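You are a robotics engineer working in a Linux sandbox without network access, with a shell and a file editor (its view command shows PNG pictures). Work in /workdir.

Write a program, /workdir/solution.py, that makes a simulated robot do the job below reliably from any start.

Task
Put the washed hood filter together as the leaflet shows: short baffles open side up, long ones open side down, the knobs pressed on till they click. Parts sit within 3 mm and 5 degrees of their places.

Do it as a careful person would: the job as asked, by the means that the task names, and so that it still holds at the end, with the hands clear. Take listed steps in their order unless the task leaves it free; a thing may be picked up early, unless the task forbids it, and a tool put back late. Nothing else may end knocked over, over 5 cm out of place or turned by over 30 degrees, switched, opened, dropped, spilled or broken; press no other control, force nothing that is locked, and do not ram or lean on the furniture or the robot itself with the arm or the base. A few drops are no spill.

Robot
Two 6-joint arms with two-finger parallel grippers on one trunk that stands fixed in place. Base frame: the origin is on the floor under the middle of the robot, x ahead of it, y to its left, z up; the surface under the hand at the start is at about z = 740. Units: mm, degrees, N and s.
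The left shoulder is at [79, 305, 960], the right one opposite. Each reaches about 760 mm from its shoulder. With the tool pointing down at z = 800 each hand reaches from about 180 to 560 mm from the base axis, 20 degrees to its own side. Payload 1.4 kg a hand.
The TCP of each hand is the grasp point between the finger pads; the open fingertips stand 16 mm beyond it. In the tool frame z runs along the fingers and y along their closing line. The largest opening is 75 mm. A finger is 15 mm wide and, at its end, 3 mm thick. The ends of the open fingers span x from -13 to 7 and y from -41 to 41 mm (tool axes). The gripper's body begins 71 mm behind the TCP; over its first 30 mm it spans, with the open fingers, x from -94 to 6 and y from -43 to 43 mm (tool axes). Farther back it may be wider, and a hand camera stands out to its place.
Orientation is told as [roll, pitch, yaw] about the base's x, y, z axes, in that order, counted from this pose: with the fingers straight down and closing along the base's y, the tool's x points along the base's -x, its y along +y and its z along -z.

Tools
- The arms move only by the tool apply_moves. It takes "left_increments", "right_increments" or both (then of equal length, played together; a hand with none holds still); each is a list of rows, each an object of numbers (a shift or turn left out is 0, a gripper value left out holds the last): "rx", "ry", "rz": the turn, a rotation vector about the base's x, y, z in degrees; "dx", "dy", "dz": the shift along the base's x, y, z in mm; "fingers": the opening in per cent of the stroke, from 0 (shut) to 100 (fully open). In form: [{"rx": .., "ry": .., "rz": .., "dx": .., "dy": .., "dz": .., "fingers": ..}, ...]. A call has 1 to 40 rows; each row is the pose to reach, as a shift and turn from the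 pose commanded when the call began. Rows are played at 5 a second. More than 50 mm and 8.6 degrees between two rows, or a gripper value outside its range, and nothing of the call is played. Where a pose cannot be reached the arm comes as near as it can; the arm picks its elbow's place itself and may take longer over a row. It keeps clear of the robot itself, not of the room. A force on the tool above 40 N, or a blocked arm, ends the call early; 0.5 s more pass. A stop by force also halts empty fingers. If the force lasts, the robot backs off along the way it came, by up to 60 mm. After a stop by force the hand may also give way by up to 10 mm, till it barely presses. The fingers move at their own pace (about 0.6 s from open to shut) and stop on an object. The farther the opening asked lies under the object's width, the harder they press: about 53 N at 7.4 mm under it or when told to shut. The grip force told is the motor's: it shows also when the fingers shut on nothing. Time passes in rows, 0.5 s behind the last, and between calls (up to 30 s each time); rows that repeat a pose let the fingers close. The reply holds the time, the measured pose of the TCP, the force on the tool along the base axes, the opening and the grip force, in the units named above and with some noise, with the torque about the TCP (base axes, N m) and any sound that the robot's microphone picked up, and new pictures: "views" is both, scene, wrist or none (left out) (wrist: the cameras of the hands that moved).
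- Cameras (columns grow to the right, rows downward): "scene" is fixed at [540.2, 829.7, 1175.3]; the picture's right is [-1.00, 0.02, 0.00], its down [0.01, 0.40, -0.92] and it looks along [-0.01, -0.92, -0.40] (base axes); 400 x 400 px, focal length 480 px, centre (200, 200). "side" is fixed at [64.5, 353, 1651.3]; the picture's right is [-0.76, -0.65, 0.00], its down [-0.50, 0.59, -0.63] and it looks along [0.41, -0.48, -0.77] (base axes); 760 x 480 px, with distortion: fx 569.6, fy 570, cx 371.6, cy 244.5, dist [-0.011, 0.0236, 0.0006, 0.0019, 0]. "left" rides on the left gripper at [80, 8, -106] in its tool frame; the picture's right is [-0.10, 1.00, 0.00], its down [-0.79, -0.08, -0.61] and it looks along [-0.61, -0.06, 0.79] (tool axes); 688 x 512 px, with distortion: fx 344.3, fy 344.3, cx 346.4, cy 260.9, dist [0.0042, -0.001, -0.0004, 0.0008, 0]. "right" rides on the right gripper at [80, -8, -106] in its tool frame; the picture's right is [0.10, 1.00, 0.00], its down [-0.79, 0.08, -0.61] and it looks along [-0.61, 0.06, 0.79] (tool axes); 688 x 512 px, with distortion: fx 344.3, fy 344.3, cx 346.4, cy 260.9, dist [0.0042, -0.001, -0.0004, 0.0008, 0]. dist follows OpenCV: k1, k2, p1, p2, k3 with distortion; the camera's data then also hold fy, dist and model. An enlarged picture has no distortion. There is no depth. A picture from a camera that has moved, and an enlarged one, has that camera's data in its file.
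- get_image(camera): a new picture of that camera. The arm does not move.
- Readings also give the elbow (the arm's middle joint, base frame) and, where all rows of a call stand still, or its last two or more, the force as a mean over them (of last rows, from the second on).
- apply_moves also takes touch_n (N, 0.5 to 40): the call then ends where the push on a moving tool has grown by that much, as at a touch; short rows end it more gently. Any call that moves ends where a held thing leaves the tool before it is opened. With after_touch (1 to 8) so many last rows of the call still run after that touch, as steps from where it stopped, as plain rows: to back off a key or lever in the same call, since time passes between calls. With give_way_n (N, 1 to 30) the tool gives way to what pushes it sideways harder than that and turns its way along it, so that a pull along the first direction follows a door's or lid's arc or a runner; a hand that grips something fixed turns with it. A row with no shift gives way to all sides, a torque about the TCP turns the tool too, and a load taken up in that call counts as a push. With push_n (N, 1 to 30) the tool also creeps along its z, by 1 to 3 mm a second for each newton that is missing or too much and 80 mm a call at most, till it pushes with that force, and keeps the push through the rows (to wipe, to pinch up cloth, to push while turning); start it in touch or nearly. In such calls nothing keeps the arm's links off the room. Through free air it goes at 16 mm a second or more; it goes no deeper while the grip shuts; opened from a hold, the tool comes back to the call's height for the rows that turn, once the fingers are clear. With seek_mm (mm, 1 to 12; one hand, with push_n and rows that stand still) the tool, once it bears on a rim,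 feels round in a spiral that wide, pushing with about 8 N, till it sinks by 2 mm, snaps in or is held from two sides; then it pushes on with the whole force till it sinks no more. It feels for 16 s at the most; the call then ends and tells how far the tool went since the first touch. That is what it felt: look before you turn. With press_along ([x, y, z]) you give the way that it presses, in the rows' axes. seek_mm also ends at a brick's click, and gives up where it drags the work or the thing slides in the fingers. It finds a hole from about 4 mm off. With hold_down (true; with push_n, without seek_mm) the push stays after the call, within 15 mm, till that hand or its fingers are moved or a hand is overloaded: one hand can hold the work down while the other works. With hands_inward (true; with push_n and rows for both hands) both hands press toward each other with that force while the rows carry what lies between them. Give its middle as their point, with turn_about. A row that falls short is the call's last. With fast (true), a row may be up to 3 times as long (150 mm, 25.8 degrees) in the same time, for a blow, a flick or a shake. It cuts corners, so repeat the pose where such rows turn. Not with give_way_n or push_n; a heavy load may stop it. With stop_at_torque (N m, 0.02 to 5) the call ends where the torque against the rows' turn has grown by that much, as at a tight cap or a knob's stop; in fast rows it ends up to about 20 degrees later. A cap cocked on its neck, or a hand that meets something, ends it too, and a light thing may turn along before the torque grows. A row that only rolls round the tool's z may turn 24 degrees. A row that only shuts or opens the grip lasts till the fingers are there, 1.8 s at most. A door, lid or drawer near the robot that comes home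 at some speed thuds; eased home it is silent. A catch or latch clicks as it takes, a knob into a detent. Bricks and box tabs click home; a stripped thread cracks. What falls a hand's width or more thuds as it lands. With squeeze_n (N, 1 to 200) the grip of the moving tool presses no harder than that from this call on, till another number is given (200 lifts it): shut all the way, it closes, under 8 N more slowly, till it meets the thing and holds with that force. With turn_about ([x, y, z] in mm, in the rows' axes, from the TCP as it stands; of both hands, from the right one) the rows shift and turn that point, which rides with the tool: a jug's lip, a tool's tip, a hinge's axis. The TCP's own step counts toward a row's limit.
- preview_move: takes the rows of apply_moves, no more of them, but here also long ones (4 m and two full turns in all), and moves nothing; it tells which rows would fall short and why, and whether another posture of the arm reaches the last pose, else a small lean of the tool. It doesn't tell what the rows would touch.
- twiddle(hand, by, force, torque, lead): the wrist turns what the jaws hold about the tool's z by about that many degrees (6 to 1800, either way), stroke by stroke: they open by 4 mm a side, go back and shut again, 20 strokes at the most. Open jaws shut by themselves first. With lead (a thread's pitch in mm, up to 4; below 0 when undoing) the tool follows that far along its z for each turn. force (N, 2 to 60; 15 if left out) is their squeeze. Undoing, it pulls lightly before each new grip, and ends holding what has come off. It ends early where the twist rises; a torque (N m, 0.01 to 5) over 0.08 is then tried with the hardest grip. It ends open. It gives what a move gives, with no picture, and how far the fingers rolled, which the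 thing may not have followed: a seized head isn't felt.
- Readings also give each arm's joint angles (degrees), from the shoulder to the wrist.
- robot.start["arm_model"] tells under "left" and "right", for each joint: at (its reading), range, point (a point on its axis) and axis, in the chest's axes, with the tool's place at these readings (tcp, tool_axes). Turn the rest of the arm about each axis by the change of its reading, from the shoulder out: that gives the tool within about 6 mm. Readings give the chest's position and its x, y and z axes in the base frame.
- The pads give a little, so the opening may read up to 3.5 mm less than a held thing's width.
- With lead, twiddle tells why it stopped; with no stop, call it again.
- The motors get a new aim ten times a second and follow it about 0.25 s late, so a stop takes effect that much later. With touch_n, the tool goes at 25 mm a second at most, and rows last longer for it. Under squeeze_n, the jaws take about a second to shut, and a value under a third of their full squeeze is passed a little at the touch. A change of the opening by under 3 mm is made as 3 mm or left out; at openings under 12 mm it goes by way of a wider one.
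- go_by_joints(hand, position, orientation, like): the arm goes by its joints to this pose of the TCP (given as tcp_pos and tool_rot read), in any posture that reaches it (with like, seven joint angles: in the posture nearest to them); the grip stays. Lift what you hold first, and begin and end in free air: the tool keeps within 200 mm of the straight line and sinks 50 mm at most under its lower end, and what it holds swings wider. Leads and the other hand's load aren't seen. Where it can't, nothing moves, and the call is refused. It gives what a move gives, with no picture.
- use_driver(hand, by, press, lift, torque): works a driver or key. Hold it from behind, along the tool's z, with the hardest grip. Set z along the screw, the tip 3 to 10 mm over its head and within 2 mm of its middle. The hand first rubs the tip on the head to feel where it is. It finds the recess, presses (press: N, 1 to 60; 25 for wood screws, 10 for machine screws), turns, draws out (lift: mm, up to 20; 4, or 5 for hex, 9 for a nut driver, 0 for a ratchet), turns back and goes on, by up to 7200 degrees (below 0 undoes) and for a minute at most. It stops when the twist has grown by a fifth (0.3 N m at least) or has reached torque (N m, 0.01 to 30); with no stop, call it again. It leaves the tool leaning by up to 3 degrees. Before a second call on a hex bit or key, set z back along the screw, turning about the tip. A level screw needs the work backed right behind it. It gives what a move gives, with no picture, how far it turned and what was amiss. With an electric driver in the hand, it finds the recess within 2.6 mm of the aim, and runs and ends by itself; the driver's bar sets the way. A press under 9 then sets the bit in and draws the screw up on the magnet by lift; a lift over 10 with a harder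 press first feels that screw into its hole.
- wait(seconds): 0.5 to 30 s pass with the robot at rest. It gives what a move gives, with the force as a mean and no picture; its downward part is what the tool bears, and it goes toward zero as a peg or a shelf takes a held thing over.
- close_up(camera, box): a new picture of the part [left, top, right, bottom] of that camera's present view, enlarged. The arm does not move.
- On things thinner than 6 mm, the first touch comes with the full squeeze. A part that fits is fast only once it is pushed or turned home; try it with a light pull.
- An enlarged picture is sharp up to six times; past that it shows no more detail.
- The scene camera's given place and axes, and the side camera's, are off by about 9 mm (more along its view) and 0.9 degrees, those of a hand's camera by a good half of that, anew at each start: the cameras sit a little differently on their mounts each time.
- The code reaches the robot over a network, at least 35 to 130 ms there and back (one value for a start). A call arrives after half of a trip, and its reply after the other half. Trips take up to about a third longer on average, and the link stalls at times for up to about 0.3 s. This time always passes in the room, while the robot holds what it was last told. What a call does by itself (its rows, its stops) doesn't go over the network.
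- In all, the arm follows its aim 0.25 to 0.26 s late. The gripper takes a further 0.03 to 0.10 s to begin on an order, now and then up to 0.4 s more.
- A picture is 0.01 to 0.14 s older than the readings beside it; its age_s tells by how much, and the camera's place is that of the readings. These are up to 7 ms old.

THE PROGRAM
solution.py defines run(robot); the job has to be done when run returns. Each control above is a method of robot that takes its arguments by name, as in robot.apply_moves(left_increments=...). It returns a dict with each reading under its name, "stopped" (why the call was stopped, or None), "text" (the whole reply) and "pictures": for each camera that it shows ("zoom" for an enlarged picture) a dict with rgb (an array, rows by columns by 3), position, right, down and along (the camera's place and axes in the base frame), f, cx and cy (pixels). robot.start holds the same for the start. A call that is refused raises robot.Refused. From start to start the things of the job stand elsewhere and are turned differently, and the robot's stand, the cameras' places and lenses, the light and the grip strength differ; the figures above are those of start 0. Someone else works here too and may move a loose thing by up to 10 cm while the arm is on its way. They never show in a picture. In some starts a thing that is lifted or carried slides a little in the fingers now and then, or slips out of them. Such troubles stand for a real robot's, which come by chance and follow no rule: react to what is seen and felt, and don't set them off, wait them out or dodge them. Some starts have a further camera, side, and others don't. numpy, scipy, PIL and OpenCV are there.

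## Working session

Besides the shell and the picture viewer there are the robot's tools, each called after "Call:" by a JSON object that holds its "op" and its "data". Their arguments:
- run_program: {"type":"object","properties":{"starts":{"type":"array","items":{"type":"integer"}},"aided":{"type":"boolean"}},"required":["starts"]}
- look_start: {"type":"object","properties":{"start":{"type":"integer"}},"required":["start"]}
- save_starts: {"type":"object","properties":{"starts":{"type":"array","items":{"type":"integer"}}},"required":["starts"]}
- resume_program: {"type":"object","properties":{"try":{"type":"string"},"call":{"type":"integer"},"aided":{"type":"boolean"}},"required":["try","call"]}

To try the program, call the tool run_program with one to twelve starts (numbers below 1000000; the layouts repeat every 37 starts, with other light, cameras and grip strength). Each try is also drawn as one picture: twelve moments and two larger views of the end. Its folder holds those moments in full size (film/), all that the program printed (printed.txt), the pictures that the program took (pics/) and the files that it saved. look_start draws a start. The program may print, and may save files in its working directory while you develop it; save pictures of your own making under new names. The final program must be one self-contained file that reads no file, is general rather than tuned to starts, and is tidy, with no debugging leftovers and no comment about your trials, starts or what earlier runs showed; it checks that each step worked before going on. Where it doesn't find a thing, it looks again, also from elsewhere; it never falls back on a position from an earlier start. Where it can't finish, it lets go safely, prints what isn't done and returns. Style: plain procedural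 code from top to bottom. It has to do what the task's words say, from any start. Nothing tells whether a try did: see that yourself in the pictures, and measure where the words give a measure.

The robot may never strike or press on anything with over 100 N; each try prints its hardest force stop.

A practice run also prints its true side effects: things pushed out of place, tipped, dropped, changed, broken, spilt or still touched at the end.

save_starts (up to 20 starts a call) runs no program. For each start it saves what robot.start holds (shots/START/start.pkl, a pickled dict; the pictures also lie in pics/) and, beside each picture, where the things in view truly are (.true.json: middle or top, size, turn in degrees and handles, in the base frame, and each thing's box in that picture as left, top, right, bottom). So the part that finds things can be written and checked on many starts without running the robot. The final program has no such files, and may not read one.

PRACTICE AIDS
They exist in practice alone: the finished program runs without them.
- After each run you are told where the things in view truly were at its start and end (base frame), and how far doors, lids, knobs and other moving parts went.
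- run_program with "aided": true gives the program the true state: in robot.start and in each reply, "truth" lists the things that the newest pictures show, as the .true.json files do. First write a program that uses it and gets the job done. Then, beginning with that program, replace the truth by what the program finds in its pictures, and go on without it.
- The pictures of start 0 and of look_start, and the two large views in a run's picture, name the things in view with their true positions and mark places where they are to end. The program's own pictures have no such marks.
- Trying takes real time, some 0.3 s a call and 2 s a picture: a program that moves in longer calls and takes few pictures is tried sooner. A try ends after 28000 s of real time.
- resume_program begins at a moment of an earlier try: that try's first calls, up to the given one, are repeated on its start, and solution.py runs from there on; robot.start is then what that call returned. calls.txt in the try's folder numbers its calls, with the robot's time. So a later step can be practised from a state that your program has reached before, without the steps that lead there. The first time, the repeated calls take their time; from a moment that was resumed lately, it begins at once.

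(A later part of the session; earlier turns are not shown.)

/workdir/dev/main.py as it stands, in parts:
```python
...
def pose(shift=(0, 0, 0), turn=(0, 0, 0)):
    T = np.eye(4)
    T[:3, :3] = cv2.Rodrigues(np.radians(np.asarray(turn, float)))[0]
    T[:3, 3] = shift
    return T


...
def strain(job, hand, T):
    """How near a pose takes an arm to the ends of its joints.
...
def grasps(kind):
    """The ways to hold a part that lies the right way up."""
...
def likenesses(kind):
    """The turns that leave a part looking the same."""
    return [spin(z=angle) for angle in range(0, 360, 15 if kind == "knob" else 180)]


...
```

Call:
{"op": "run_program", "data": {"starts": [20,21,22,23,24,25,26,27], "aided": false}}

```text
start 20: the program ran to its end; ended at 722 s after 419 calls; force stops 0; side effects: none; picture: runs/038_start20/film.png
truly, at the start (base frame, mm): filter frame middle [561.0, 29.0, 763.0], turned -94.0 degrees; short baffle middle [336.0, 313.0, 750.0], turned 10.0 degrees; short baffle middle [398.0, 326.0, 750.0], turned 8.0 degrees; short baffle middle [461.0, 332.0, 750.0], turned 10.0 degrees; short baffle middle [522.0, 345.0, 750.0], turned 8.0 degrees; short baffle middle [585.0, 351.0, 750.0], turned 10.0 degrees; long baffle middle [412.0, -350.0, 750.0], turned -1.0 degrees; long baffle middle [475.0, -346.0, 750.0], turned 1.0 degrees; long baffle middle [538.0, -350.0, 750.0], turned -1.0 degrees; long baffle middle [601.0, -346.0, 750.0], turned 1.0 degrees; clamp bar middle [304.0, -8.0, 762.0], turned -89.0 degrees; clamp bar middle [352.0, -7.0, 762.0], turned -89.0 degrees; black snap knob middle [349.0, -267.0, 754.0], turned -90.0 degrees; black snap knob middle [349.0, -321.0, 754.0], turned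 -90.0 degrees; black snap knob middle [349.0, -375.0, 754.0], turned -90.0 degrees; black snap knob middle [348.0, -429.0, 754.0], turned -90.0 degrees
truly, at the end (base frame, mm): filter frame middle [562.0, 29.0, 763.0], turned -94.0 degrees; short baffle middle [554.0, -74.0, 754.0], turned 86.0 degrees; short baffle middle [558.0, -23.0, 754.0], turned 86.0 degrees; short baffle middle [563.0, 28.0, 754.0], turned 86.0 degrees; short baffle middle [566.0, 82.0, 754.0], turned 86.0 degrees; short baffle middle [569.0, 133.0, 754.0], turned 86.0 degrees; long baffle middle [567.0, 107.0, 760.0], turned 86.0 degrees; long baffle middle [564.0, 55.0, 760.0], turned 86.0 degrees; long baffle middle [560.0, 4.0, 760.0], turned 86.0 degrees; long baffle middle [556.0, -49.0, 760.0], turned 86.0 degrees; clamp bar middle [649.0, 23.0, 785.0], turned -94.0 degrees; clamp bar middle [473.0, 34.0, 785.0], turned -94.0 degrees; black snap knob middle [464.0, -97.0, 784.0], turned -65.0 degrees; black snap knob middle [641.0, -109.0, 784.0], turned -4.0 degrees; black snap knob middle [483.0, 167.0, 784.0], turned 26.0 degrees; black snap knob middle [659.0, 155.0, 784.0], turned -20.0 degrees
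The filter is assembled.

start 21: the program ran to its end; ended at 836 s after 505 calls; force stops 0; side effects: none; picture: runs/038_start21/film.png
truly, at the start (base frame, mm): filter frame middle [595.0, -41.0, 763.0], turned -86.0 degrees; short baffle middle [458.0, 303.0, 750.0], turned 8.0 degrees; short baffle middle [520.0, 315.0, 750.0], turned 6.0 degrees; short baffle middle [583.0, 318.0, 750.0], turned 8.0 degrees; short baffle middle [646.0, 329.0, 750.0], turned 6.0 degrees; short baffle middle [709.0, 333.0, 750.0], turned 8.0 degrees; long baffle middle [415.0, -408.0, 750.0], turned -1.0 degrees; long baffle middle [478.0, -404.0, 750.0], turned 1.0 degrees; long baffle middle [541.0, -407.0, 750.0], turned -1.0 degrees; long baffle middle [604.0, -403.0, 750.0], turned 1.0 degrees; clamp bar middle [359.0, -67.0, 762.0], turned -84.0 degrees; clamp bar middle [407.0, -62.0, 762.0], turned -84.0 degrees; black snap knob middle [352.0, -326.0, 754.0], turned -90.0 degrees; black snap knob middle [352.0, -380.0, 754.0], turned -90.0 degrees; black snap knob middle [352.0, -434.0, 754.0], turned -90.0 degrees; black snap knob middle [353.0, -488.0, 754.0], turned -90.0 degrees
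truly, at the end (base frame, mm): filter frame middle [595.0, -41.0, 763.0], turned -86.0 degrees; short baffle middle [603.0, -144.0, 754.0], turned 94.0 degrees; short baffle middle [599.0, -93.0, 754.0], turned 94.0 degrees; short baffle middle [595.0, -41.0, 754.0], turned 94.0 degrees; short baffle middle [592.0, 11.0, 754.0], turned 94.0 degrees; short baffle middle [588.0, 62.0, 754.0], turned 94.0 degrees; long baffle middle [589.0, 37.0, 760.0], turned 94.0 degrees; long baffle middle [593.0, -15.0, 760.0], turned 94.0 degrees; long baffle middle [597.0, -67.0, 760.0], turned 94.0 degrees; long baffle middle [601.0, -119.0, 760.0], turned 94.0 degrees; clamp bar middle [683.0, -35.0, 785.0], turned -86.0 degrees; clamp bar middle [507.0, -47.0, 785.0], turned -86.0 degrees; black snap knob middle [674.0, 97.0, 784.0], turned -26.0 degrees; black snap knob middle [498.0, 84.0, 784.0], turned 18.0 degrees; black snap knob middle [693.0, -167.0, 784.0], turned 5.0 degrees; black snap knob middle [517.0, -179.0, 784.0], turned -40.0 degrees
The filter is assembled.

start 22: the program ran to its end; ended at 718 s after 443 calls; force stops 0; side effects: none; picture: runs/038_start22/film.png
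truly, at the start (base frame, mm): filter frame middle [546.0, 56.0, 763.0], turned -95.0 degrees; short baffle middle [344.0, 394.0, 750.0], turned 6.0 degrees; short baffle middle [407.0, 404.0, 750.0], turned 4.0 degrees; short baffle middle [470.0, 405.0, 750.0], turned 6.0 degrees; short baffle middle [532.0, 415.0, 750.0], turned 4.0 degrees; short baffle middle [595.0, 417.0, 750.0], turned 6.0 degrees; long baffle middle [429.0, -290.0, 750.0], turned 0.0 degrees; long baffle middle [492.0, -285.0, 750.0], turned 2.0 degrees; long baffle middle [555.0, -288.0, 750.0], turned 0.0 degrees; long baffle middle [618.0, -283.0, 750.0], turned 2.0 degrees; clamp bar middle [310.0, 42.0, 762.0], turned -94.0 degrees; clamp bar middle [358.0, 39.0, 762.0], turned -94.0 degrees; black snap knob middle [364.0, -208.0, 754.0], turned -89.0 degrees; black snap knob middle [365.0, -262.0, 754.0], turned -89.0 degrees; black snap knob middle [366.0, -316.0, 754.0], turned -89.0 degrees; black snap knob middle [367.0, -370.0, 754.0], turned -89.0 degrees
truly, at the end (base frame, mm): filter frame middle [547.0, 56.0, 763.0], turned -95.0 degrees; short baffle middle [537.0, -48.0, 754.0], turned -95.0 degrees; short baffle middle [543.0, 4.0, 754.0], turned -95.0 degrees; short baffle middle [546.0, 55.0, 754.0], turned -95.0 degrees; short baffle middle [551.0, 107.0, 754.0], turned -95.0 degrees; short baffle middle [555.0, 159.0, 754.0], turned -95.0 degrees; long baffle middle [553.0, 134.0, 760.0], turned 85.0 degrees; long baffle middle [549.0, 81.0, 760.0], turned 85.0 degrees; long baffle middle [545.0, 30.0, 760.0], turned -95.0 degrees; long baffle middle [539.0, -23.0, 760.0], turned 85.0 degrees; clamp bar middle [635.0, 48.0, 785.0], turned -95.0 degrees; clamp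 bar middle [459.0, 63.0, 785.0], turned -95.0 degrees; black snap knob middle [646.0, 179.0, 784.0], turned -34.0 degrees; black snap knob middle [470.0, 195.0, 784.0], turned -36.0 degrees; black snap knob middle [623.0, -84.0, 784.0], turned -5.0 degrees; black snap knob middle [447.0, -68.0, 784.0], turned -50.0 degrees
The filter is assembled.

start 23: the program ran to its end; ended at 1141 s after 550 calls; force stops 0; side effects: none; picture: runs/038_start23/film.png
truly, at the start (base frame, mm): filter frame middle [619.0, 12.0, 763.0], turned -88.0 degrees; short baffle middle [433.0, 323.0, 750.0], turned 7.0 degrees; short baffle middle [495.0, 334.0, 750.0], turned 5.0 degrees; short baffle middle [558.0, 337.0, 750.0], turned 7.0 degrees; short baffle middle [620.0, 348.0, 750.0], turned 5.0 degrees; short baffle middle [683.0, 351.0, 750.0], turned 7.0 degrees; long baffle middle [556.0, -357.0, 750.0], turned -4.0 degrees; long baffle middle [619.0, -356.0, 750.0], turned -2.0 degrees; long baffle middle [682.0, -363.0, 750.0], turned -4.0 degrees; long baffle middle [745.0, -362.0, 750.0], turned -2.0 degrees; clamp bar middle [411.0, 0.0, 762.0], turned -90.0 degrees; clamp bar middle [459.0, 0.0, 762.0], turned -90.0 degrees; black snap knob middle [497.0, -272.0, 754.0], turned -93.0 degrees; black snap knob middle [494.0, -326.0, 754.0], turned -93.0 degrees; black snap knob middle [492.0, -380.0, 754.0], turned -93.0 degrees; black snap knob middle [490.0, -433.0, 754.0], turned -93.0 degrees
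truly, at the end (base frame, mm): filter frame middle [620.0, 12.0, 763.0], turned -88.0 degrees; short baffle middle [624.0, -92.0, 754.0], turned 93.0 degrees; short baffle middle [621.0, -40.0, 754.0], turned -88.0 degrees; short baffle middle [620.0, 12.0, 754.0], turned -88.0 degrees; short baffle middle [618.0, 64.0, 754.0], turned -88.0 degrees; short baffle middle [615.0, 116.0, 754.0], turned 92.0 degrees; long baffle middle [617.0, 91.0, 760.0], turned 92.0 degrees; long baffle middle [618.0, 38.0, 760.0], turned 92.0 degrees; long baffle middle [620.0, -13.0, 760.0], turned 92.0 degrees; long baffle middle [622.0, -66.0, 760.0], turned 92.0 degrees; clamp bar middle [709.0, 17.0, 785.0], turned -88.0 degrees; clamp bar middle [531.0, 8.0, 785.0], turned -88.0 degrees; black snap knob middle [536.0, -123.0, 784.0], turned -75.0 degrees; black snap knob middle [713.0, -116.0, 784.0], turned -30.0 degrees; black snap knob middle [526.0, 141.0, 784.0], turned 0.0 degrees; black snap knob middle [703.0, 148.0, 784.0], turned -15.0 degrees
The filter is assembled.

start 24: the program ran to its end; ended at 837 s after 492 calls; force stops 0; side effects: none; picture: runs/038_start24/film.png
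truly, at the start (base frame, mm): filter frame middle [590.0, 4.0, 763.0], turned -94.0 degrees; short baffle middle [367.0, 318.0, 750.0], turned 1.0 degrees; short baffle middle [430.0, 321.0, 750.0], turned -1.0 degrees; short baffle middle [493.0, 317.0, 750.0], turned 1.0 degrees; short baffle middle [556.0, 320.0, 750.0], turned -1.0 degrees; short baffle middle [619.0, 316.0, 750.0], turned 1.0 degrees; long baffle middle [422.0, -336.0, 750.0], turned -3.0 degrees; long baffle middle [485.0, -334.0, 750.0], turned -1.0 degrees; long baffle middle [548.0, -340.0, 750.0], turned -3.0 degrees; long baffle middle [611.0, -338.0, 750.0], turned -1.0 degrees; clamp bar middle [362.0, 2.0, 762.0], turned -86.0 degrees; clamp bar middle [410.0, 5.0, 762.0], turned -86.0 degrees; black snap knob middle [362.0, -251.0, 754.0], turned -92.0 degrees; black snap knob middle [360.0, -305.0, 754.0], turned -92.0 degrees; black snap knob middle [359.0, -359.0, 754.0], turned -92.0 degrees; black snap knob middle [357.0, -413.0, 754.0], turned -92.0 degrees
truly, at the end (base frame, mm): filter frame middle [591.0, 4.0, 763.0], turned -94.0 degrees; short baffle middle [583.0, -99.0, 754.0], turned -95.0 degrees; short baffle middle [587.0, -47.0, 754.0], turned -94.0 degrees; short baffle middle [591.0, 4.0, 754.0], turned -94.0 degrees; short baffle middle [594.0, 56.0, 754.0], turned -94.0 degrees; short baffle middle [599.0, 107.0, 754.0], turned 86.0 degrees; long baffle middle [596.0, 82.0, 760.0], turned 85.0 degrees; long baffle middle [592.0, 30.0, 760.0], turned 86.0 degrees; long baffle middle [588.0, -22.0, 760.0], turned 86.0 degrees; long baffle middle [585.0, -73.0, 760.0], turned 86.0 degrees; clamp bar middle [678.0, -2.0, 785.0], turned -94.0 degrees; clamp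 bar middle [503.0, 10.0, 785.0], turned -94.0 degrees; black snap knob middle [492.0, -121.0, 784.0], turned -79.0 degrees; black snap knob middle [669.0, -134.0, 784.0], turned -7.0 degrees; black snap knob middle [513.0, 143.0, 784.0], turned 25.0 degrees; black snap knob middle [689.0, 129.0, 784.0], turned -22.0 degrees
The filter is assembled.

start 25: the program ran to its end; ended at 658 s after 386 calls; force stops 0; side effects: none; picture: runs/038_start25/film.png
truly, at the start (base frame, mm): filter frame middle [528.0, -12.0, 763.0], turned -88.0 degrees; short baffle middle [371.0, 354.0, 750.0], turned 4.0 degrees; short baffle middle [433.0, 361.0, 750.0], turned 2.0 degrees; short baffle middle [496.0, 361.0, 750.0], turned 4.0 degrees; short baffle middle [559.0, 368.0, 750.0], turned 2.0 degrees; short baffle middle [622.0, 368.0, 750.0], turned 4.0 degrees; long baffle middle [397.0, -355.0, 750.0], turned -13.0 degrees; long baffle middle [460.0, -364.0, 750.0], turned -11.0 degrees; long baffle middle [521.0, -381.0, 750.0], turned -13.0 degrees; long baffle middle [583.0, -390.0, 750.0], turned -11.0 degrees; clamp bar middle [296.0, -18.0, 762.0], turned -92.0 degrees; clamp bar middle [344.0, -20.0, 762.0], turned -92.0 degrees; black snap knob middle [352.0, -261.0, 754.0], turned -102.0 degrees; black snap knob middle [341.0, -314.0, 754.0], turned -102.0 degrees; black snap knob middle [330.0, -367.0, 754.0], turned -102.0 degrees; black snap knob middle [319.0, -420.0, 754.0], turned -102.0 degrees
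truly, at the end (base frame, mm): filter frame middle [528.0, -12.0, 763.0], turned -88.0 degrees; short baffle middle [531.0, -115.0, 754.0], turned -89.0 degrees; short baffle middle [529.0, -64.0, 754.0], turned -88.0 degrees; short baffle middle [529.0, -12.0, 754.0], turned -88.0 degrees; short baffle middle [527.0, 40.0, 754.0], turned -88.0 degrees; short baffle middle [526.0, 92.0, 754.0], turned 92.0 degrees; long baffle middle [526.0, 67.0, 760.0], turned -88.0 degrees; long baffle middle [527.0, 15.0, 760.0], turned -88.0 degrees; long baffle middle [528.0, -38.0, 760.0], turned -89.0 degrees; long baffle middle [531.0, -89.0, 760.0], turned -88.0 degrees; clamp bar middle [616.0, -8.0, 785.0], turned -88.0 degrees; clamp bar middle [439.0, -14.0, 785.0], turned -88.0 degrees; black snap knob middle [444.0, -146.0, 784.0], turned -85.0 degrees; black snap knob middle [621.0, -141.0, 784.0], turned -24.0 degrees; black snap knob middle [436.0, 118.0, 784.0], turned -100.0 degrees; black snap knob middle [613.0, 123.0, 784.0], turned -9.0 degrees
The filter is assembled.

start 26: the program ran to its end; ended at 754 s after 459 calls; force stops 0; side effects: none; picture: runs/038_start26/film.png
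truly, at the start (base frame, mm): filter frame middle [542.0, 99.0, 763.0], turned -85.0 degrees; short baffle middle [355.0, 475.0, 750.0], turned -4.0 degrees; short baffle middle [418.0, 474.0, 750.0], turned -6.0 degrees; short baffle middle [481.0, 465.0, 750.0], turned -4.0 degrees; short baffle middle [544.0, 463.0, 750.0], turned -6.0 degrees; short baffle middle [607.0, 454.0, 750.0], turned -4.0 degrees; long baffle middle [402.0, -249.0, 750.0], turned -7.0 degrees; long baffle middle [465.0, -251.0, 750.0], turned -5.0 degrees; long baffle middle [527.0, -262.0, 750.0], turned -7.0 degrees; long baffle middle [590.0, -265.0, 750.0], turned -5.0 degrees; clamp bar middle [300.0, 139.0, 762.0], turned -87.0 degrees; clamp bar middle [348.0, 142.0, 762.0], turned -87.0 degrees; black snap knob middle [348.0, -159.0, 754.0], turned -96.0 degrees; black snap knob middle [342.0, -213.0, 754.0], turned -96.0 degrees; black snap knob middle [336.0, -267.0, 754.0], turned -96.0 degrees; black snap knob middle [330.0, -320.0, 754.0], turned -96.0 degrees
truly, at the end (base frame, mm): filter frame middle [542.0, 99.0, 763.0], turned -85.0 degrees; short baffle middle [551.0, -4.0, 754.0], turned -85.0 degrees; short baffle middle [547.0, 47.0, 754.0], turned -85.0 degrees; short baffle middle [543.0, 98.0, 754.0], turned -85.0 degrees; short baffle middle [538.0, 151.0, 754.0], turned -85.0 degrees; short baffle middle [534.0, 203.0, 754.0], turned -85.0 degrees; long baffle middle [535.0, 176.0, 760.0], turned 95.0 degrees; long baffle middle [540.0, 125.0, 760.0], turned -85.0 degrees; long baffle middle [544.0, 73.0, 760.0], turned -85.0 degrees; long baffle middle [549.0, 22.0, 760.0], turned -85.0 degrees; clamp bar middle [631.0, 107.0, 785.0], turned -85.0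 degrees; clamp bar middle [454.0, 91.0, 785.0], turned -85.0 degrees; black snap knob middle [465.0, -40.0, 784.0], turned -91.0 degrees; black snap knob middle [642.0, -25.0, 784.0], turned -150.0 degrees; black snap knob middle [443.0, 223.0, 784.0], turned -90.0 degrees; black snap knob middle [619.0, 238.0, 784.0], turned -1.0 degrees
The filter is assembled.

start 27: the program ran to its end; ended at 663 s after 394 calls; force stops 0; side effects: none; picture: runs/038_start27/film.png
truly, at the start (base frame, mm): filter frame middle [527.0, -4.0, 763.0], turned -87.0 degrees; short baffle middle [315.0, 308.0, 750.0], turned 4.0 degrees; short baffle middle [378.0, 315.0, 750.0], turned 2.0 degrees; short baffle middle [441.0, 314.0, 750.0], turned 4.0 degrees; short baffle middle [504.0, 322.0, 750.0], turned 2.0 degrees; short baffle middle [567.0, 321.0, 750.0], turned 4.0 degrees; long baffle middle [404.0, -362.0, 750.0], turned -4.0 degrees; long baffle middle [467.0, -362.0, 750.0], turned -2.0 degrees; long baffle middle [530.0, -369.0, 750.0], turned -4.0 degrees; long baffle middle [593.0, -369.0, 750.0], turned -2.0 degrees; clamp bar middle [304.0, -12.0, 762.0], turned -86.0 degrees; clamp bar middle [352.0, -8.0, 762.0], turned -86.0 degrees; black snap knob middle [346.0, -276.0, 754.0], turned -93.0 degrees; black snap knob middle [343.0, -330.0, 754.0], turned -93.0 degrees; black snap knob middle [340.0, -384.0, 754.0], turned -93.0 degrees; black snap knob middle [337.0, -438.0, 754.0], turned -93.0 degrees
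truly, at the end (base frame, mm): filter frame middle [527.0, -4.0, 763.0], turned -87.0 degrees; short baffle middle [531.0, -108.0, 754.0], turned -88.0 degrees; short baffle middle [530.0, -56.0, 754.0], turned -87.0 degrees; short baffle middle [528.0, -4.0, 754.0], turned 92.0 degrees; short baffle middle [525.0, 47.0, 754.0], turned -87.0 degrees; short baffle middle [523.0, 99.0, 754.0], turned 93.0 degrees; long baffle middle [523.0, 74.0, 760.0], turned 92.0 degrees; long baffle middle [526.0, 22.0, 760.0], turned 93.0 degrees; long baffle middle [529.0, -30.0, 760.0], turned 93.0 degrees; long baffle middle [531.0, -82.0, 760.0], turned 93.0 degrees; clamp bar middle [616.0, -1.0, 785.0], turned -87.0 degrees; clamp bar middle [439.0, -9.0, 785.0], turned -87.0 degrees; black snap knob middle [445.0, -140.0, 784.0], turned -74.0 degrees; black snap knob middle [622.0, -132.0, 784.0], turned -122.0 degrees; black snap knob middle [433.0, 124.0, 784.0], turned -77.0 degrees; black snap knob middle [610.0, 132.0, 784.0], turned -1.0 degrees
The filter is assembled.
```

```bash
cd /workdir; ls runs/038_start23; ls runs/038_start23/film | head -20; head -5 runs/038_start23/calls.txt
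```

```text
calls.txt
film
film.png
pics
printed.txt
solution.py
00_0s.png
01_50s.png
02_76s.png
03_118s.png
04_168s.png
05_229s.png
06_329s.png
07_421s.png
08_627s.png
09_902s.png
10_1000s.png
11_1141s.png
1 4.2 s apply_moves
2 9.0 s apply_moves
3 9.1 s get_image
4 15.6 s apply_moves
5 15.7 s get_image
```

View /workdir/runs/038_start23/film.png

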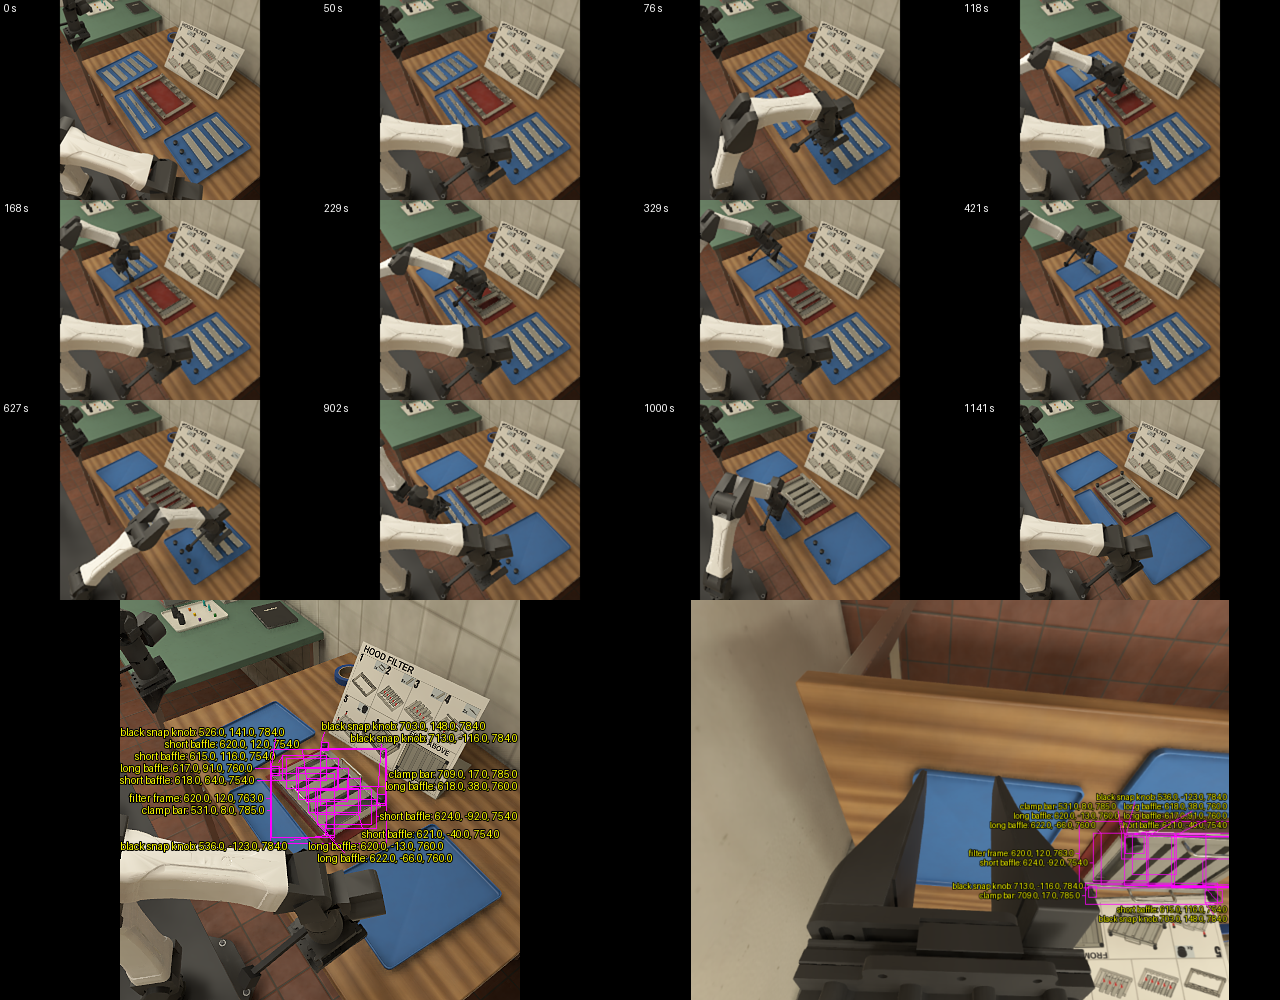

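Call:
{"op": "run_program", "data": {"starts": [28,29,30,31,32,33,34,35], "aided": false}}

```text
start 28: the program ran to its end; ended at 640 s after 438 calls; force stops 0; side effects: none; picture: runs/039_start28/film.png
truly, at the start (base frame, mm): filter frame middle [477.0, -46.0, 763.0], turned -93.0 degrees; short baffle middle [298.0, 322.0, 750.0], turned -2.0 degrees; short baffle middle [361.0, 322.0, 750.0], turned -4.0 degrees; short baffle middle [423.0, 315.0, 750.0], turned -2.0 degrees; short baffle middle [486.0, 315.0, 750.0], turned -4.0 degrees; short baffle middle [549.0, 308.0, 750.0], turned -2.0 degrees; long baffle middle [348.0, -433.0, 750.0], turned 8.0 degrees; long baffle middle [409.0, -419.0, 750.0], turned 10.0 degrees; long baffle middle [472.0, -412.0, 750.0], turned 8.0 degrees; long baffle middle [534.0, -398.0, 750.0], turned 10.0 degrees; clamp bar middle [248.0, -31.0, 762.0], turned -91.0 degrees; clamp bar middle [296.0, -32.0, 762.0], turned -91.0 degrees; black snap knob middle [272.0, -362.0, 754.0], turned -81.0 degrees; black snap knob middle [281.0, -415.0, 754.0], turned -81.0 degrees; black snap knob middle [290.0, -468.0, 754.0], turned -81.0 degrees; black snap knob middle [299.0, -521.0, 754.0], turned -81.0 degrees
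truly, at the end (base frame, mm): filter frame middle [477.0, -46.0, 763.0], turned -93.0 degrees; short baffle middle [471.0, -150.0, 754.0], turned -94.0 degrees; short baffle middle [474.0, -98.0, 754.0], turned -93.0 degrees; short baffle middle [478.0, -46.0, 754.0], turned -94.0 degrees; short baffle middle [481.0, 6.0, 754.0], turned -93.0 degrees; short baffle middle [484.0, 58.0, 754.0], turned 87.0 degrees; long baffle middle [481.0, 33.0, 760.0], turned 87.0 degrees; long baffle middle [478.0, -20.0, 760.0], turned 87.0 degrees; long baffle middle [475.0, -71.0, 760.0], turned 87.0 degrees; long baffle middle [472.0, -124.0, 760.0], turned 87.0 degrees; clamp bar middle [566.0, -50.0, 785.0], turned 86.0 degrees; clamp bar middle [389.0, -41.0, 785.0], turned -93.0 degrees; black snap knob middle [573.0, 81.0, 784.0], turned 51.0 degrees; black snap knob middle [397.0, 91.0, 784.0], turned 52.0 degrees; black snap knob middle [558.0, -183.0, 784.0], turned 6.0 degrees; black snap knob middle [381.0, -172.0, 784.0], turned -10.0 degrees
The filter is assembled.

start 29: the program ran to its end; ended at 1217 s after 549 calls; force stops 0; side effects: none; picture: runs/039_start29/film.png
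truly, at the start (base frame, mm): filter frame middle [652.0, -66.0, 763.0], turned 94.0 degrees; short baffle middle [427.0, 303.0, 750.0], turned -4.0 degrees; short baffle middle [490.0, 302.0, 750.0], turned -6.0 degrees; short baffle middle [553.0, 292.0, 750.0], turned -4.0 degrees; short baffle middle [616.0, 290.0, 750.0], turned -6.0 degrees; short baffle middle [678.0, 281.0, 750.0], turned -4.0 degrees; long baffle middle [509.0, -432.0, 750.0], turned 10.0 degrees; long baffle middle [570.0, -416.0, 750.0], turned 12.0 degrees; long baffle middle [633.0, -409.0, 750.0], turned 10.0 degrees; long baffle middle [694.0, -393.0, 750.0], turned 12.0 degrees; clamp bar middle [396.0, -68.0, 762.0], turned -89.0 degrees; clamp bar middle [444.0, -67.0, 762.0], turned -89.0 degrees; black snap knob middle [432.0, -362.0, 754.0], turned -79.0 degrees; black snap knob middle [442.0, -415.0, 754.0], turned -79.0 degrees; black snap knob middle [451.0, -468.0, 754.0], turned -79.0 degrees; black snap knob middle [461.0, -521.0, 754.0], turned -79.0 degrees
truly, at the end (base frame, mm): filter frame middle [623.0, -61.0, 763.0], turned 93.0 degrees; short baffle middle [628.0, -165.0, 754.0], turned -87.0 degrees; short baffle middle [625.0, -113.0, 754.0], turned -88.0 degrees; short baffle middle [622.0, -61.0, 754.0], turned -88.0 degrees; short baffle middle [620.0, -9.0, 754.0], turned -88.0 degrees; short baffle middle [619.0, 42.0, 754.0], turned -87.0 degrees; long baffle middle [619.0, 17.0, 760.0], turned 93.0 degrees; long baffle middle [622.0, -34.0, 760.0], turned 93.0 degrees; long baffle middle [624.0, -86.0, 760.0], turned 93.0 degrees; long baffle middle [626.0, -139.0, 760.0], turned 93.0 degrees; clamp bar middle [710.0, -57.0, 785.0], turned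 -87.0 degrees; clamp bar middle [534.0, -64.0, 785.0], turned -88.0 degrees; black snap knob middle [432.0, -362.0, 754.0], turned -79.0 degrees; black snap knob middle [442.0, -415.0, 754.0], turned -79.0 degrees; black snap knob middle [451.0, -468.0, 754.0], turned -79.0 degrees; black snap knob middle [461.0, -521.0, 754.0], turned -79.0 degrees
Stopped because a knob could not be brought to its place. Not in place: knob, knob, knob, knob.

start 30: the program ran to its end; ended at 829 s after 498 calls; force stops 0; side effects: none; picture: runs/039_start30/film.png
truly, at the start (base frame, mm): filter frame middle [538.0, 117.0, 763.0], turned -89.0 degrees; short baffle middle [417.0, 441.0, 750.0], turned 6.0 degrees; short baffle middle [479.0, 450.0, 750.0], turned 4.0 degrees; short baffle middle [542.0, 451.0, 750.0], turned 6.0 degrees; short baffle middle [605.0, 461.0, 750.0], turned 4.0 degrees; short baffle middle [668.0, 462.0, 750.0], turned 6.0 degrees; long baffle middle [403.0, -289.0, 750.0], turned 11.0 degrees; long baffle middle [464.0, -273.0, 750.0], turned 13.0 degrees; long baffle middle [526.0, -264.0, 750.0], turned 11.0 degrees; long baffle middle [587.0, -248.0, 750.0], turned 13.0 degrees; clamp bar middle [322.0, 129.0, 762.0], turned -93.0 degrees; clamp bar middle [370.0, 127.0, 762.0], turned -93.0 degrees; black snap knob middle [324.0, -221.0, 754.0], turned -78.0 degrees; black snap knob middle [335.0, -273.0, 754.0], turned -78.0 degrees; black snap knob middle [346.0, -326.0, 754.0], turned -78.0 degrees; black snap knob middle [357.0, -379.0, 754.0], turned -78.0 degrees
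truly, at the end (base frame, mm): filter frame middle [538.0, 117.0, 763.0], turned -89.0 degrees; short baffle middle [540.0, 13.0, 754.0], turned -89.0 degrees; short baffle middle [540.0, 65.0, 754.0], turned -89.0 degrees; short baffle middle [539.0, 117.0, 754.0], turned -89.0 degrees; short baffle middle [537.0, 169.0, 754.0], turned -89.0 degrees; short baffle middle [537.0, 221.0, 754.0], turned -90.0 degrees; long baffle middle [536.0, 195.0, 760.0], turned 91.0 degrees; long baffle middle [538.0, 143.0, 760.0], turned 91.0 degrees; long baffle middle [538.0, 91.0, 760.0], turned 91.0 degrees; long baffle middle [539.0, 39.0, 760.0], turned 91.0 degrees; clamp bar middle [626.0, 119.0, 785.0], turned -89.0 degrees; clamp bar middle [449.0, 116.0, 785.0], turned -89.0 degrees; black snap knob middle [624.0, 250.0, 784.0], turned -16.0 degrees; black snap knob middle [447.0, 248.0, 784.0], turned -59.0 degrees; black snap knob middle [629.0, -13.0, 784.0], turned 14.0 degrees; black snap knob middle [452.0, -16.0, 784.0], turned -31.0 degrees
The filter is assembled.

start 31: the program ran to its end; ended at 1004 s after 536 calls; force stops 0; side effects: none; picture: runs/039_start31/film.png
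truly, at the start (base frame, mm): filter frame middle [612.0, 100.0, 763.0], turned -90.0 degrees; short baffle middle [421.0, 440.0, 750.0], turned 9.0 degrees; short baffle middle [483.0, 452.0, 750.0], turned 7.0 degrees; short baffle middle [546.0, 457.0, 750.0], turned 9.0 degrees; short baffle middle [608.0, 470.0, 750.0], turned 7.0 degrees; short baffle middle [671.0, 474.0, 750.0], turned 9.0 degrees; long baffle middle [490.0, -282.0, 750.0], turned 8.0 degrees; long baffle middle [552.0, -268.0, 750.0], turned 10.0 degrees; long baffle middle [614.0, -262.0, 750.0], turned 8.0 degrees; long baffle middle [676.0, -247.0, 750.0], turned 10.0 degrees; clamp bar middle [394.0, 117.0, 762.0], turned -92.0 degrees; clamp bar middle [442.0, 115.0, 762.0], turned -92.0 degrees; black snap knob middle [414.0, -211.0, 754.0], turned -81.0 degrees; black snap knob middle [423.0, -264.0, 754.0], turned -81.0 degrees; black snap knob middle [432.0, -317.0, 754.0], turned -81.0 degrees; black snap knob middle [441.0, -371.0, 754.0], turned -81.0 degrees
truly, at the end (base frame, mm): filter frame middle [608.0, 99.0, 763.0], turned -90.0 degrees; short baffle middle [608.0, -5.0, 754.0], turned -90.0 degrees; short baffle middle [607.0, 46.0, 754.0], turned -90.0 degrees; short baffle middle [607.0, 98.0, 754.0], turned -90.0 degrees; short baffle middle [609.0, 150.0, 754.0], turned -90.0 degrees; short baffle middle [608.0, 202.0, 754.0], turned -90.0 degrees; long baffle middle [608.0, 176.0, 760.0], turned 90.0 degrees; long baffle middle [608.0, 125.0, 760.0], turned 90.0 degrees; long baffle middle [607.0, 73.0, 760.0], turned 90.0 degrees; long baffle middle [607.0, 20.0, 760.0], turned 90.0 degrees; clamp bar middle [697.0, 99.0, 785.0], turned -90.0 degrees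; clamp bar middle [520.0, 100.0, 785.0], turned -90.0 degrees; black snap knob middle [696.0, 231.0, 784.0], turned -22.0 degrees; black snap knob middle [519.0, 231.0, 784.0], turned -37.0 degrees; black snap knob middle [697.0, -33.0, 784.0], turned 8.0 degrees; black snap knob middle [520.0, -33.0, 784.0], turned -36.0 degrees
The filter is assembled.

start 32: the program ran to its end; ended at 952 s after 546 calls; force stops 0; side effects: none; picture: runs/039_start32/film.png
truly, at the start (base frame, mm): filter frame middle [580.0, 60.0, 763.0], turned -93.0 degrees; short baffle middle [433.0, 400.0, 750.0], turned 4.0 degrees; short baffle middle [496.0, 407.0, 750.0], turned 2.0 degrees; short baffle middle [559.0, 407.0, 750.0], turned 4.0 degrees; short baffle middle [622.0, 414.0, 750.0], turned 2.0 degrees; short baffle middle [685.0, 413.0, 750.0], turned 4.0 degrees; long baffle middle [448.0, -302.0, 750.0], turned 7.0 degrees; long baffle middle [510.0, -289.0, 750.0], turned 9.0 degrees; long baffle middle [572.0, -284.0, 750.0], turned 7.0 degrees; long baffle middle [634.0, -271.0, 750.0], turned 9.0 degrees; clamp bar middle [348.0, 89.0, 762.0], turned -93.0 degrees; clamp bar middle [396.0, 87.0, 762.0], turned -93.0 degrees; black snap knob middle [374.0, -229.0, 754.0], turned -82.0 degrees; black snap knob middle [381.0, -282.0, 754.0], turned -82.0 degrees; black snap knob middle [389.0, -336.0, 754.0], turned -82.0 degrees; black snap knob middle [397.0, -389.0, 754.0], turned -82.0 degrees
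truly, at the end (base frame, mm): filter frame middle [581.0, 60.0, 763.0], turned -93.0 degrees; short baffle middle [576.0, -45.0, 754.0], turned -92.0 degrees; short baffle middle [579.0, 7.0, 754.0], turned -92.0 degrees; short baffle middle [581.0, 60.0, 754.0], turned -92.0 degrees; short baffle middle [583.0, 112.0, 754.0], turned -93.0 degrees; short baffle middle [585.0, 163.0, 754.0], turned -93.0 degrees; long baffle middle [583.0, 137.0, 760.0], turned 87.0 degrees; long baffle middle [583.0, 86.0, 760.0], turned 88.0 degrees; long baffle middle [579.0, 34.0, 760.0], turned 87.0 degrees; long baffle middle [577.0, -18.0, 760.0], turned 87.0 degrees; clamp bar middle [669.0, 56.0, 785.0], turned -93.0 degrees; clamp bar middle [493.0, 63.0, 785.0], turned -93.0 degrees; black snap knob middle [675.0, 188.0, 784.0], turned -39.0 degrees; black snap knob middle [498.0, 195.0, 784.0], turned -40.0 degrees; black snap knob middle [663.0, -76.0, 784.0], turned 7.0 degrees; black snap knob middle [486.0, -68.0, 784.0], turned -40.0 degrees
The filter is assembled.

start 33: the program ran to its end; ended at 1093 s after 533 calls; force stops 0; side effects: none; picture: runs/039_start33/film.png
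truly, at the start (base frame, mm): filter frame middle [643.0, 20.0, 763.0], turned -84.0 degrees; short baffle middle [426.0, 368.0, 750.0], turned -3.0 degrees; short baffle middle [489.0, 368.0, 750.0], turned -5.0 degrees; short baffle middle [552.0, 359.0, 750.0], turned -3.0 degrees; short baffle middle [615.0, 359.0, 750.0], turned -5.0 degrees; short baffle middle [677.0, 350.0, 750.0], turned -3.0 degrees; long baffle middle [483.0, -325.0, 750.0], turned -1.0 degrees; long baffle middle [546.0, -321.0, 750.0], turned 1.0 degrees; long baffle middle [609.0, -325.0, 750.0], turned -1.0 degrees; long baffle middle [672.0, -321.0, 750.0], turned 1.0 degrees; clamp bar middle [411.0, 0.0, 762.0], turned -90.0 degrees; clamp bar middle [459.0, 0.0, 762.0], turned -90.0 degrees; black snap knob middle [420.0, -241.0, 754.0], turned -90.0 degrees; black snap knob middle [420.0, -295.0, 754.0], turned -90.0 degrees; black snap knob middle [420.0, -349.0, 754.0], turned -90.0 degrees; black snap knob middle [420.0, -403.0, 754.0], turned -90.0 degrees
truly, at the end (base frame, mm): filter frame middle [611.0, 9.0, 763.0], turned -82.0 degrees; short baffle middle [626.0, -94.0, 754.0], turned -82.0 degrees; short baffle middle [619.0, -43.0, 754.0], turned -81.0 degrees; short baffle middle [611.0, 9.0, 754.0], turned -81.0 degrees; short baffle middle [604.0, 60.0, 754.0], turned -81.0 degrees; short baffle middle [595.0, 111.0, 754.0], turned -82.0 degrees; long baffle middle [599.0, 85.0, 760.0], turned 98.0 degrees; long baffle middle [607.0, 34.0, 760.0], turned 98.0 degrees; long baffle middle [614.0, -17.0, 760.0], turned 98.0 degrees; long baffle middle [622.0, -68.0, 760.0], turned 98.0 degrees; clamp bar middle [698.0, 22.0, 785.0], turned -82.0 degrees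; clamp bar middle [524.0, -5.0, 785.0], turned -82.0 degrees; black snap knob middle [679.0, 152.0, 784.0], turned -51.0 degrees; black snap knob middle [504.0, 126.0, 784.0], turned -82.0 degrees; black snap knob middle [415.0, -236.0, 754.0], turned 126.0 degrees; black snap knob middle [431.0, -395.0, 754.0], turned -88.0 degrees
Stopped because a knob could not be brought to its place. Not in place: knob, knob.

start 34: the program ran to its end; ended at 841 s after 460 calls; force stops 0; side effects: none; picture: runs/039_start34/film.png
truly, at the start (base frame, mm): filter frame middle [596.0, 116.0, 763.0], turned -91.0 degrees; short baffle middle [414.0, 437.0, 750.0], turned -3.0 degrees; short baffle middle [477.0, 436.0, 750.0], turned -5.0 degrees; short baffle middle [540.0, 428.0, 750.0], turned -3.0 degrees; short baffle middle [603.0, 428.0, 750.0], turned -5.0 degrees; short baffle middle [665.0, 419.0, 750.0], turned -3.0 degrees; long baffle middle [435.0, -220.0, 750.0], turned -1.0 degrees; long baffle middle [498.0, -216.0, 750.0], turned 1.0 degrees; long baffle middle [561.0, -220.0, 750.0], turned -1.0 degrees; long baffle middle [624.0, -217.0, 750.0], turned 1.0 degrees; clamp bar middle [355.0, 106.0, 762.0], turned -93.0 degrees; clamp bar middle [403.0, 103.0, 762.0], turned -93.0 degrees; black snap knob middle [373.0, -136.0, 754.0], turned -90.0 degrees; black snap knob middle [373.0, -190.0, 754.0], turned -90.0 degrees; black snap knob middle [372.0, -244.0, 754.0], turned -90.0 degrees; black snap knob middle [372.0, -298.0, 754.0], turned -90.0 degrees
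truly, at the end (base frame, mm): filter frame middle [597.0, 116.0, 763.0], turned -91.0 degrees; short baffle middle [594.0, 13.0, 754.0], turned -91.0 degrees; short baffle middle [596.0, 64.0, 754.0], turned -91.0 degrees; short baffle middle [597.0, 116.0, 754.0], turned -91.0 degrees; short baffle middle [599.0, 168.0, 754.0], turned -91.0 degrees; short baffle middle [600.0, 220.0, 754.0], turned -91.0 degrees; long baffle middle [598.0, 194.0, 760.0], turned 89.0 degrees; long baffle middle [597.0, 142.0, 760.0], turned -91.0 degrees; long baffle middle [596.0, 91.0, 760.0], turned -91.0 degrees; long baffle middle [595.0, 39.0, 760.0], turned -91.0 degrees; clamp bar middle [684.0, 114.0, 785.0], turned -91.0 degrees; clamp bar middle [509.0, 118.0, 785.0], turned -91.0 degrees; black snap knob middle [505.0, -14.0, 784.0], turned -93.0 degrees; black snap knob middle [682.0, -18.0, 784.0], turned -139.0 degrees; black snap knob middle [511.0, 250.0, 784.0], turned -47.0 degrees; black snap knob middle [688.0, 246.0, 784.0], turned -18.0 degrees
The filter is assembled.

start 35: the program ran to its end; ended at 965 s after 579 calls; force stops 0; side effects: none; picture: runs/039_start35/film.png
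truly, at the start (base frame, mm): filter frame middle [644.0, -58.0, 763.0], turned -93.0 degrees; short baffle middle [444.0, 287.0, 750.0], turned 6.0 degrees; short baffle middle [506.0, 295.0, 750.0], turned 4.0 degrees; short baffle middle [570.0, 296.0, 750.0], turned 6.0 degrees; short baffle middle [632.0, 305.0, 750.0], turned 4.0 degrees; short baffle middle [695.0, 306.0, 750.0], turned 6.0 degrees; long baffle middle [489.0, -398.0, 750.0], turned -9.0 degrees; long baffle middle [552.0, -403.0, 750.0], turned -7.0 degrees; long baffle middle [614.0, -415.0, 750.0], turned -9.0 degrees; long baffle middle [677.0, -420.0, 750.0], turned -7.0 degrees; clamp bar middle [396.0, -34.0, 762.0], turned -88.0 degrees; clamp bar middle [444.0, -33.0, 762.0], turned -88.0 degrees; black snap knob middle [438.0, -307.0, 754.0], turned -98.0 degrees; black snap knob middle [430.0, -361.0, 754.0], turned -98.0 degrees; black snap knob middle [423.0, -414.0, 754.0], turned -98.0 degrees; black snap knob middle [416.0, -468.0, 754.0], turned -98.0 degrees
truly, at the end (base frame, mm): filter frame middle [611.0, -45.0, 763.0], turned -94.0 degrees; short baffle middle [604.0, -149.0, 754.0], turned 86.0 degrees; short baffle middle [606.0, -96.0, 754.0], turned 86.0 degrees; short baffle middle [610.0, -45.0, 754.0], turned 86.0 degrees; short baffle middle [614.0, 7.0, 754.0], turned 86.0 degrees; short baffle middle [617.0, 59.0, 754.0], turned 87.0 degrees; long baffle middle [615.0, 32.0, 760.0], turned 86.0 degrees; long baffle middle [612.0, -20.0, 760.0], turned 86.0 degrees; long baffle middle [608.0, -71.0, 760.0], turned 86.0 degrees; long baffle middle [605.0, -122.0, 760.0], turned 86.0 degrees; clamp bar middle [698.0, -52.0, 785.0], turned -94.0 degrees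; clamp bar middle [522.0, -40.0, 785.0], turned -94.0 degrees; black snap knob middle [513.0, -171.0, 784.0], turned -72.0 degrees; black snap knob middle [690.0, -183.0, 784.0], turned -131.0 degrees; black snap knob middle [531.0, 93.0, 784.0], turned -86.0 degrees; black snap knob middle [708.0, 81.0, 784.0], turned -29.0 degrees
The filter is assembled.
```

```bash
cd /workdir; for f in runs/03[1-6]*/trace.txt; do if grep -q "drag .* frame" $f; then echo $f; awk '/drag .* frame/{f=1} /FILL/{f=0} f' $f | grep -E "drag|FOUND|STOP|force" | cut -c1-130; fi; done | head -60; cd dev; cat > rl.py <<'X'
import main as m,numpy as np
job=m.Record(state=np.zeros(200),arms={h:m.Record(slot=np.arange(30)+30*i) for i,h in enumerate(m.HANDS)})
for d in range(660,705,5):
    T=m.pose((60+d*.96,-300+d*.28,772.2)); out=[]
    for g in m.grasps('knob')[3:]:
        out.append(min(m.strain(job,'right',T@S@g.pose) for S in m.likenesses('knob')))
    print(d,np.round(out,1))
X
python rl.py; tail -32 ../runs/039_start33/calls.txt | head -3
```

```text
runs/033_start125/trace.txt
  26  drag left frame0 at [611.5 108.4 743.6] by [-30.  -1.  -0.] price 0.9
  36     force [-4.  -0.1 -0. ] at [544.3 106.1 767.5] off [ 8.7 -1.6  1.2] F=[-4.6, 4.0, 1.1]
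  37     force [-8.  -0.3 -0. ] at [541.6 104.5 768.3] off [ 9.4 -3.1  2. ] F=[9.1, 0.4, 1.2]
  38     force [-12.   -0.4  -0. ] at [537.9 102.4 767.8] off [ 8.3 -5.1  1.5] F=[10.0, 1.5, 2.6]
  39     force [-16.   -0.5  -0. ] at [533.9 100.5 767.5] off [ 8.2 -6.9  1.1] F=[6.0, 3.2, 3.5]
  40     force [-16.   -0.5  -0. ] at [530.9  99.3 767.6] off [ 9.3 -8.   1.2] F=[5.1, 3.5, 3.6]
  41     force [-20.   -0.6  -0. ] at [524.4  95.2 768. ] off [  5.7 -11.9   1.6] F=[13.5, 0.7, -0.9]
  42     force [-20.   -0.6  -0. ] at [518.9  93.8 768.2] off [  6.9 -13.1   1.9] F=[12.6, 2.2, 4.8]
  43    STOP stopped in row 2 (left hand): the arm was blocked (hand on something outside); the commanded pose is now the measured
  43     force [-20.   -0.6  -0. ] at [524.7  92.2 773.2] off [ 17.6 -14.5   6.9] F=[-0.9, 1.5, 0.1]
  44     force [0 0 0] at [519.   92.  772.4] off [-5.7 -0.3 -0.8] F=[5.0, -1.9, -1.4]
  47   FOUND True [585.6 103.  744.1  -0.1   0.3   2.4]
runs/034_start159/trace.txt
  26  drag left frame0 at [610.7  34.9 743.4] by [-10.   -0.7  -0. ] price 1.1
  37     force [-4.  -0.3 -0. ] at [543.6  30.8 769.9] off [10.1 -0.5  3.9] F=[6.1, 0.1, 0.8]
  38     force [-8.  -0.5 -0. ] at [541.1  29.7 770.2] off [ 9.6 -1.5  4.3] F=[13.1, -1.9, -0.3]
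  39     force [-12.   -0.8  -0. ] at [537.1  27.9 769.9] off [ 8.1 -3.1  4. ] F=[13.4, 0.0, 1.1]
  40     force [0 0 0] at [541.1  29.1 771.2] off [4.  1.1 1.3] F=[-4.5, 3.6, 0.9]
  43   FOUND True [607.7  36.7 743.7   0.    0.5   4.4]
  43  drag left frame0 at [607.7  36.7 743.7] by [-10.   -0.8  -0. ] price 1.1
  53     force [-4.  -0.3 -0. ] at [540.   27.1 770.1] off [ 8.7 -1.6  4. ] F=[7.6, 0.6, 0.2]
  54     force [-8.  -0.6 -0. ] at [536.2  25.4 770.2] off [ 8.4 -3.   4.1] F=[9.2, 1.0, 0.5]
  55     force [-12.   -0.9  -0. ] at [531.   22.8 770.9] off [ 7.  -5.3  4.8] F=[13.2, -1.2, 0.7]
  56     force [0 0 0] at [535.   24.1 773. ] off [4.  1.3 2.2] F=[6.0, -3.1, -3.0]
  59   FOUND True [601.5  35.1 743.7   0.    0.5   4.9]
runs/034_start162/trace.txt
  26  drag left frame0 at [614.1 112.5 743.6] by [-30.   -1.1  -0. ] price 0.9
  37     force [-4.  -0.1 -0. ] at [547.2 110.1 769.2] off [10.  -1.4  3. ] F=[8.4, -1.0, 0.2]
  38     force [-8.  -0.3 -0. ] at [543.9 108.7 768.1] off [ 8.8 -2.8  2. ] F=[-2.4, 3.5, 0.5]
  39     force [-12.   -0.4  -0. ] at [541.2 106.5 768.5] off [ 9.3 -4.9  2.4] F=[7.8, 1.4, 1.9]
  40     force [-16.   -0.6  -0. ] at [539.2 104.9 767.8] off [10.2 -6.3  1.6] F=[6.8, 4.7, 3.2]
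  41     force [-20.   -0.7  -0. ] at [536.3 102.7 767. ] off [ 9.3 -8.4  0.9] F=[10.7, 3.7, 5.5]
  42    STOP stopped in row 2 (left hand): the arm was blocked (hand on something outside); the commanded pose is now the measured
  42     force [-24.   -0.9  -0. ] at [533.4  96.  771.2] off [  9.5 -15.    5.1] F=[-1.9, 0.7, 0.4]
  43     force [0 0 0] at [529.3  96.  770.8] off [-4.1 -0.  -0.5] F=[1.3, -0.4, -1.5]
  46   FOUND True [594.2 106.9 744.   -0.    0.3   2.8]
  46  drag left frame0 at [594.2 106.9 744. ] by [-10.   -0.5  -0. ] price 0.8
  56     force [-4.  -0.2 -0. ] at [527.2 101.1 768.7] off [10.1 -0.7  2.8] F=[-3.2, 5.5, 2.9]
  57     force [-8.  -0.4 -0. ] at [525.5  99.9 768.8] off [10.4 -1.9  2.9] F=[1.6, 4.0, 3.8]
  58     force [-12.   -0.6  -0. ] at [524.2  98.9 767.8] off [10.8 -2.8  1.9] F=[2.9, 5.0, 4.4]
  59     force [-16.   -0.8  -0. ] at [523.4  96.8 767.9] off [11.3 -4.8  2. ] F=[11.9, 1.3, 6.0]
  60    STOP stopped in row 2 (left hand): the arm was blocked (hand on something outside); the commanded pose is now the measured
  60     force [-20.  -1.  -0.] at [530.8  95.7 771.8] off [19.7 -5.9  5.9] F=[-0.6, -0.2, 0.5]
  61     force [0 0 0] at [526.8  95.1 770.7] off [-4.  -0.6 -1.1] F=[2.7, -0.9, 0.6]
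  64   FOUND True [592.8 106.1 744.   -0.1   0.3   2.9]
660 [inf 1.2 0.3 0.2]
665 [inf 3.2 0.4 0.2]
670 [inf inf 0.5 0.3]
675 [inf inf 0.8 0.3]
680 [inf inf 1.5 0.4]
685 [inf inf 6.1 0.5]
690 [inf inf inf 0.7]
695 [inf inf inf 1.1]
700 [inf inf inf  3.]
502 1025.2 s apply_moves
503 1025.2 s get_image
504 1026.8 s apply_moves
```

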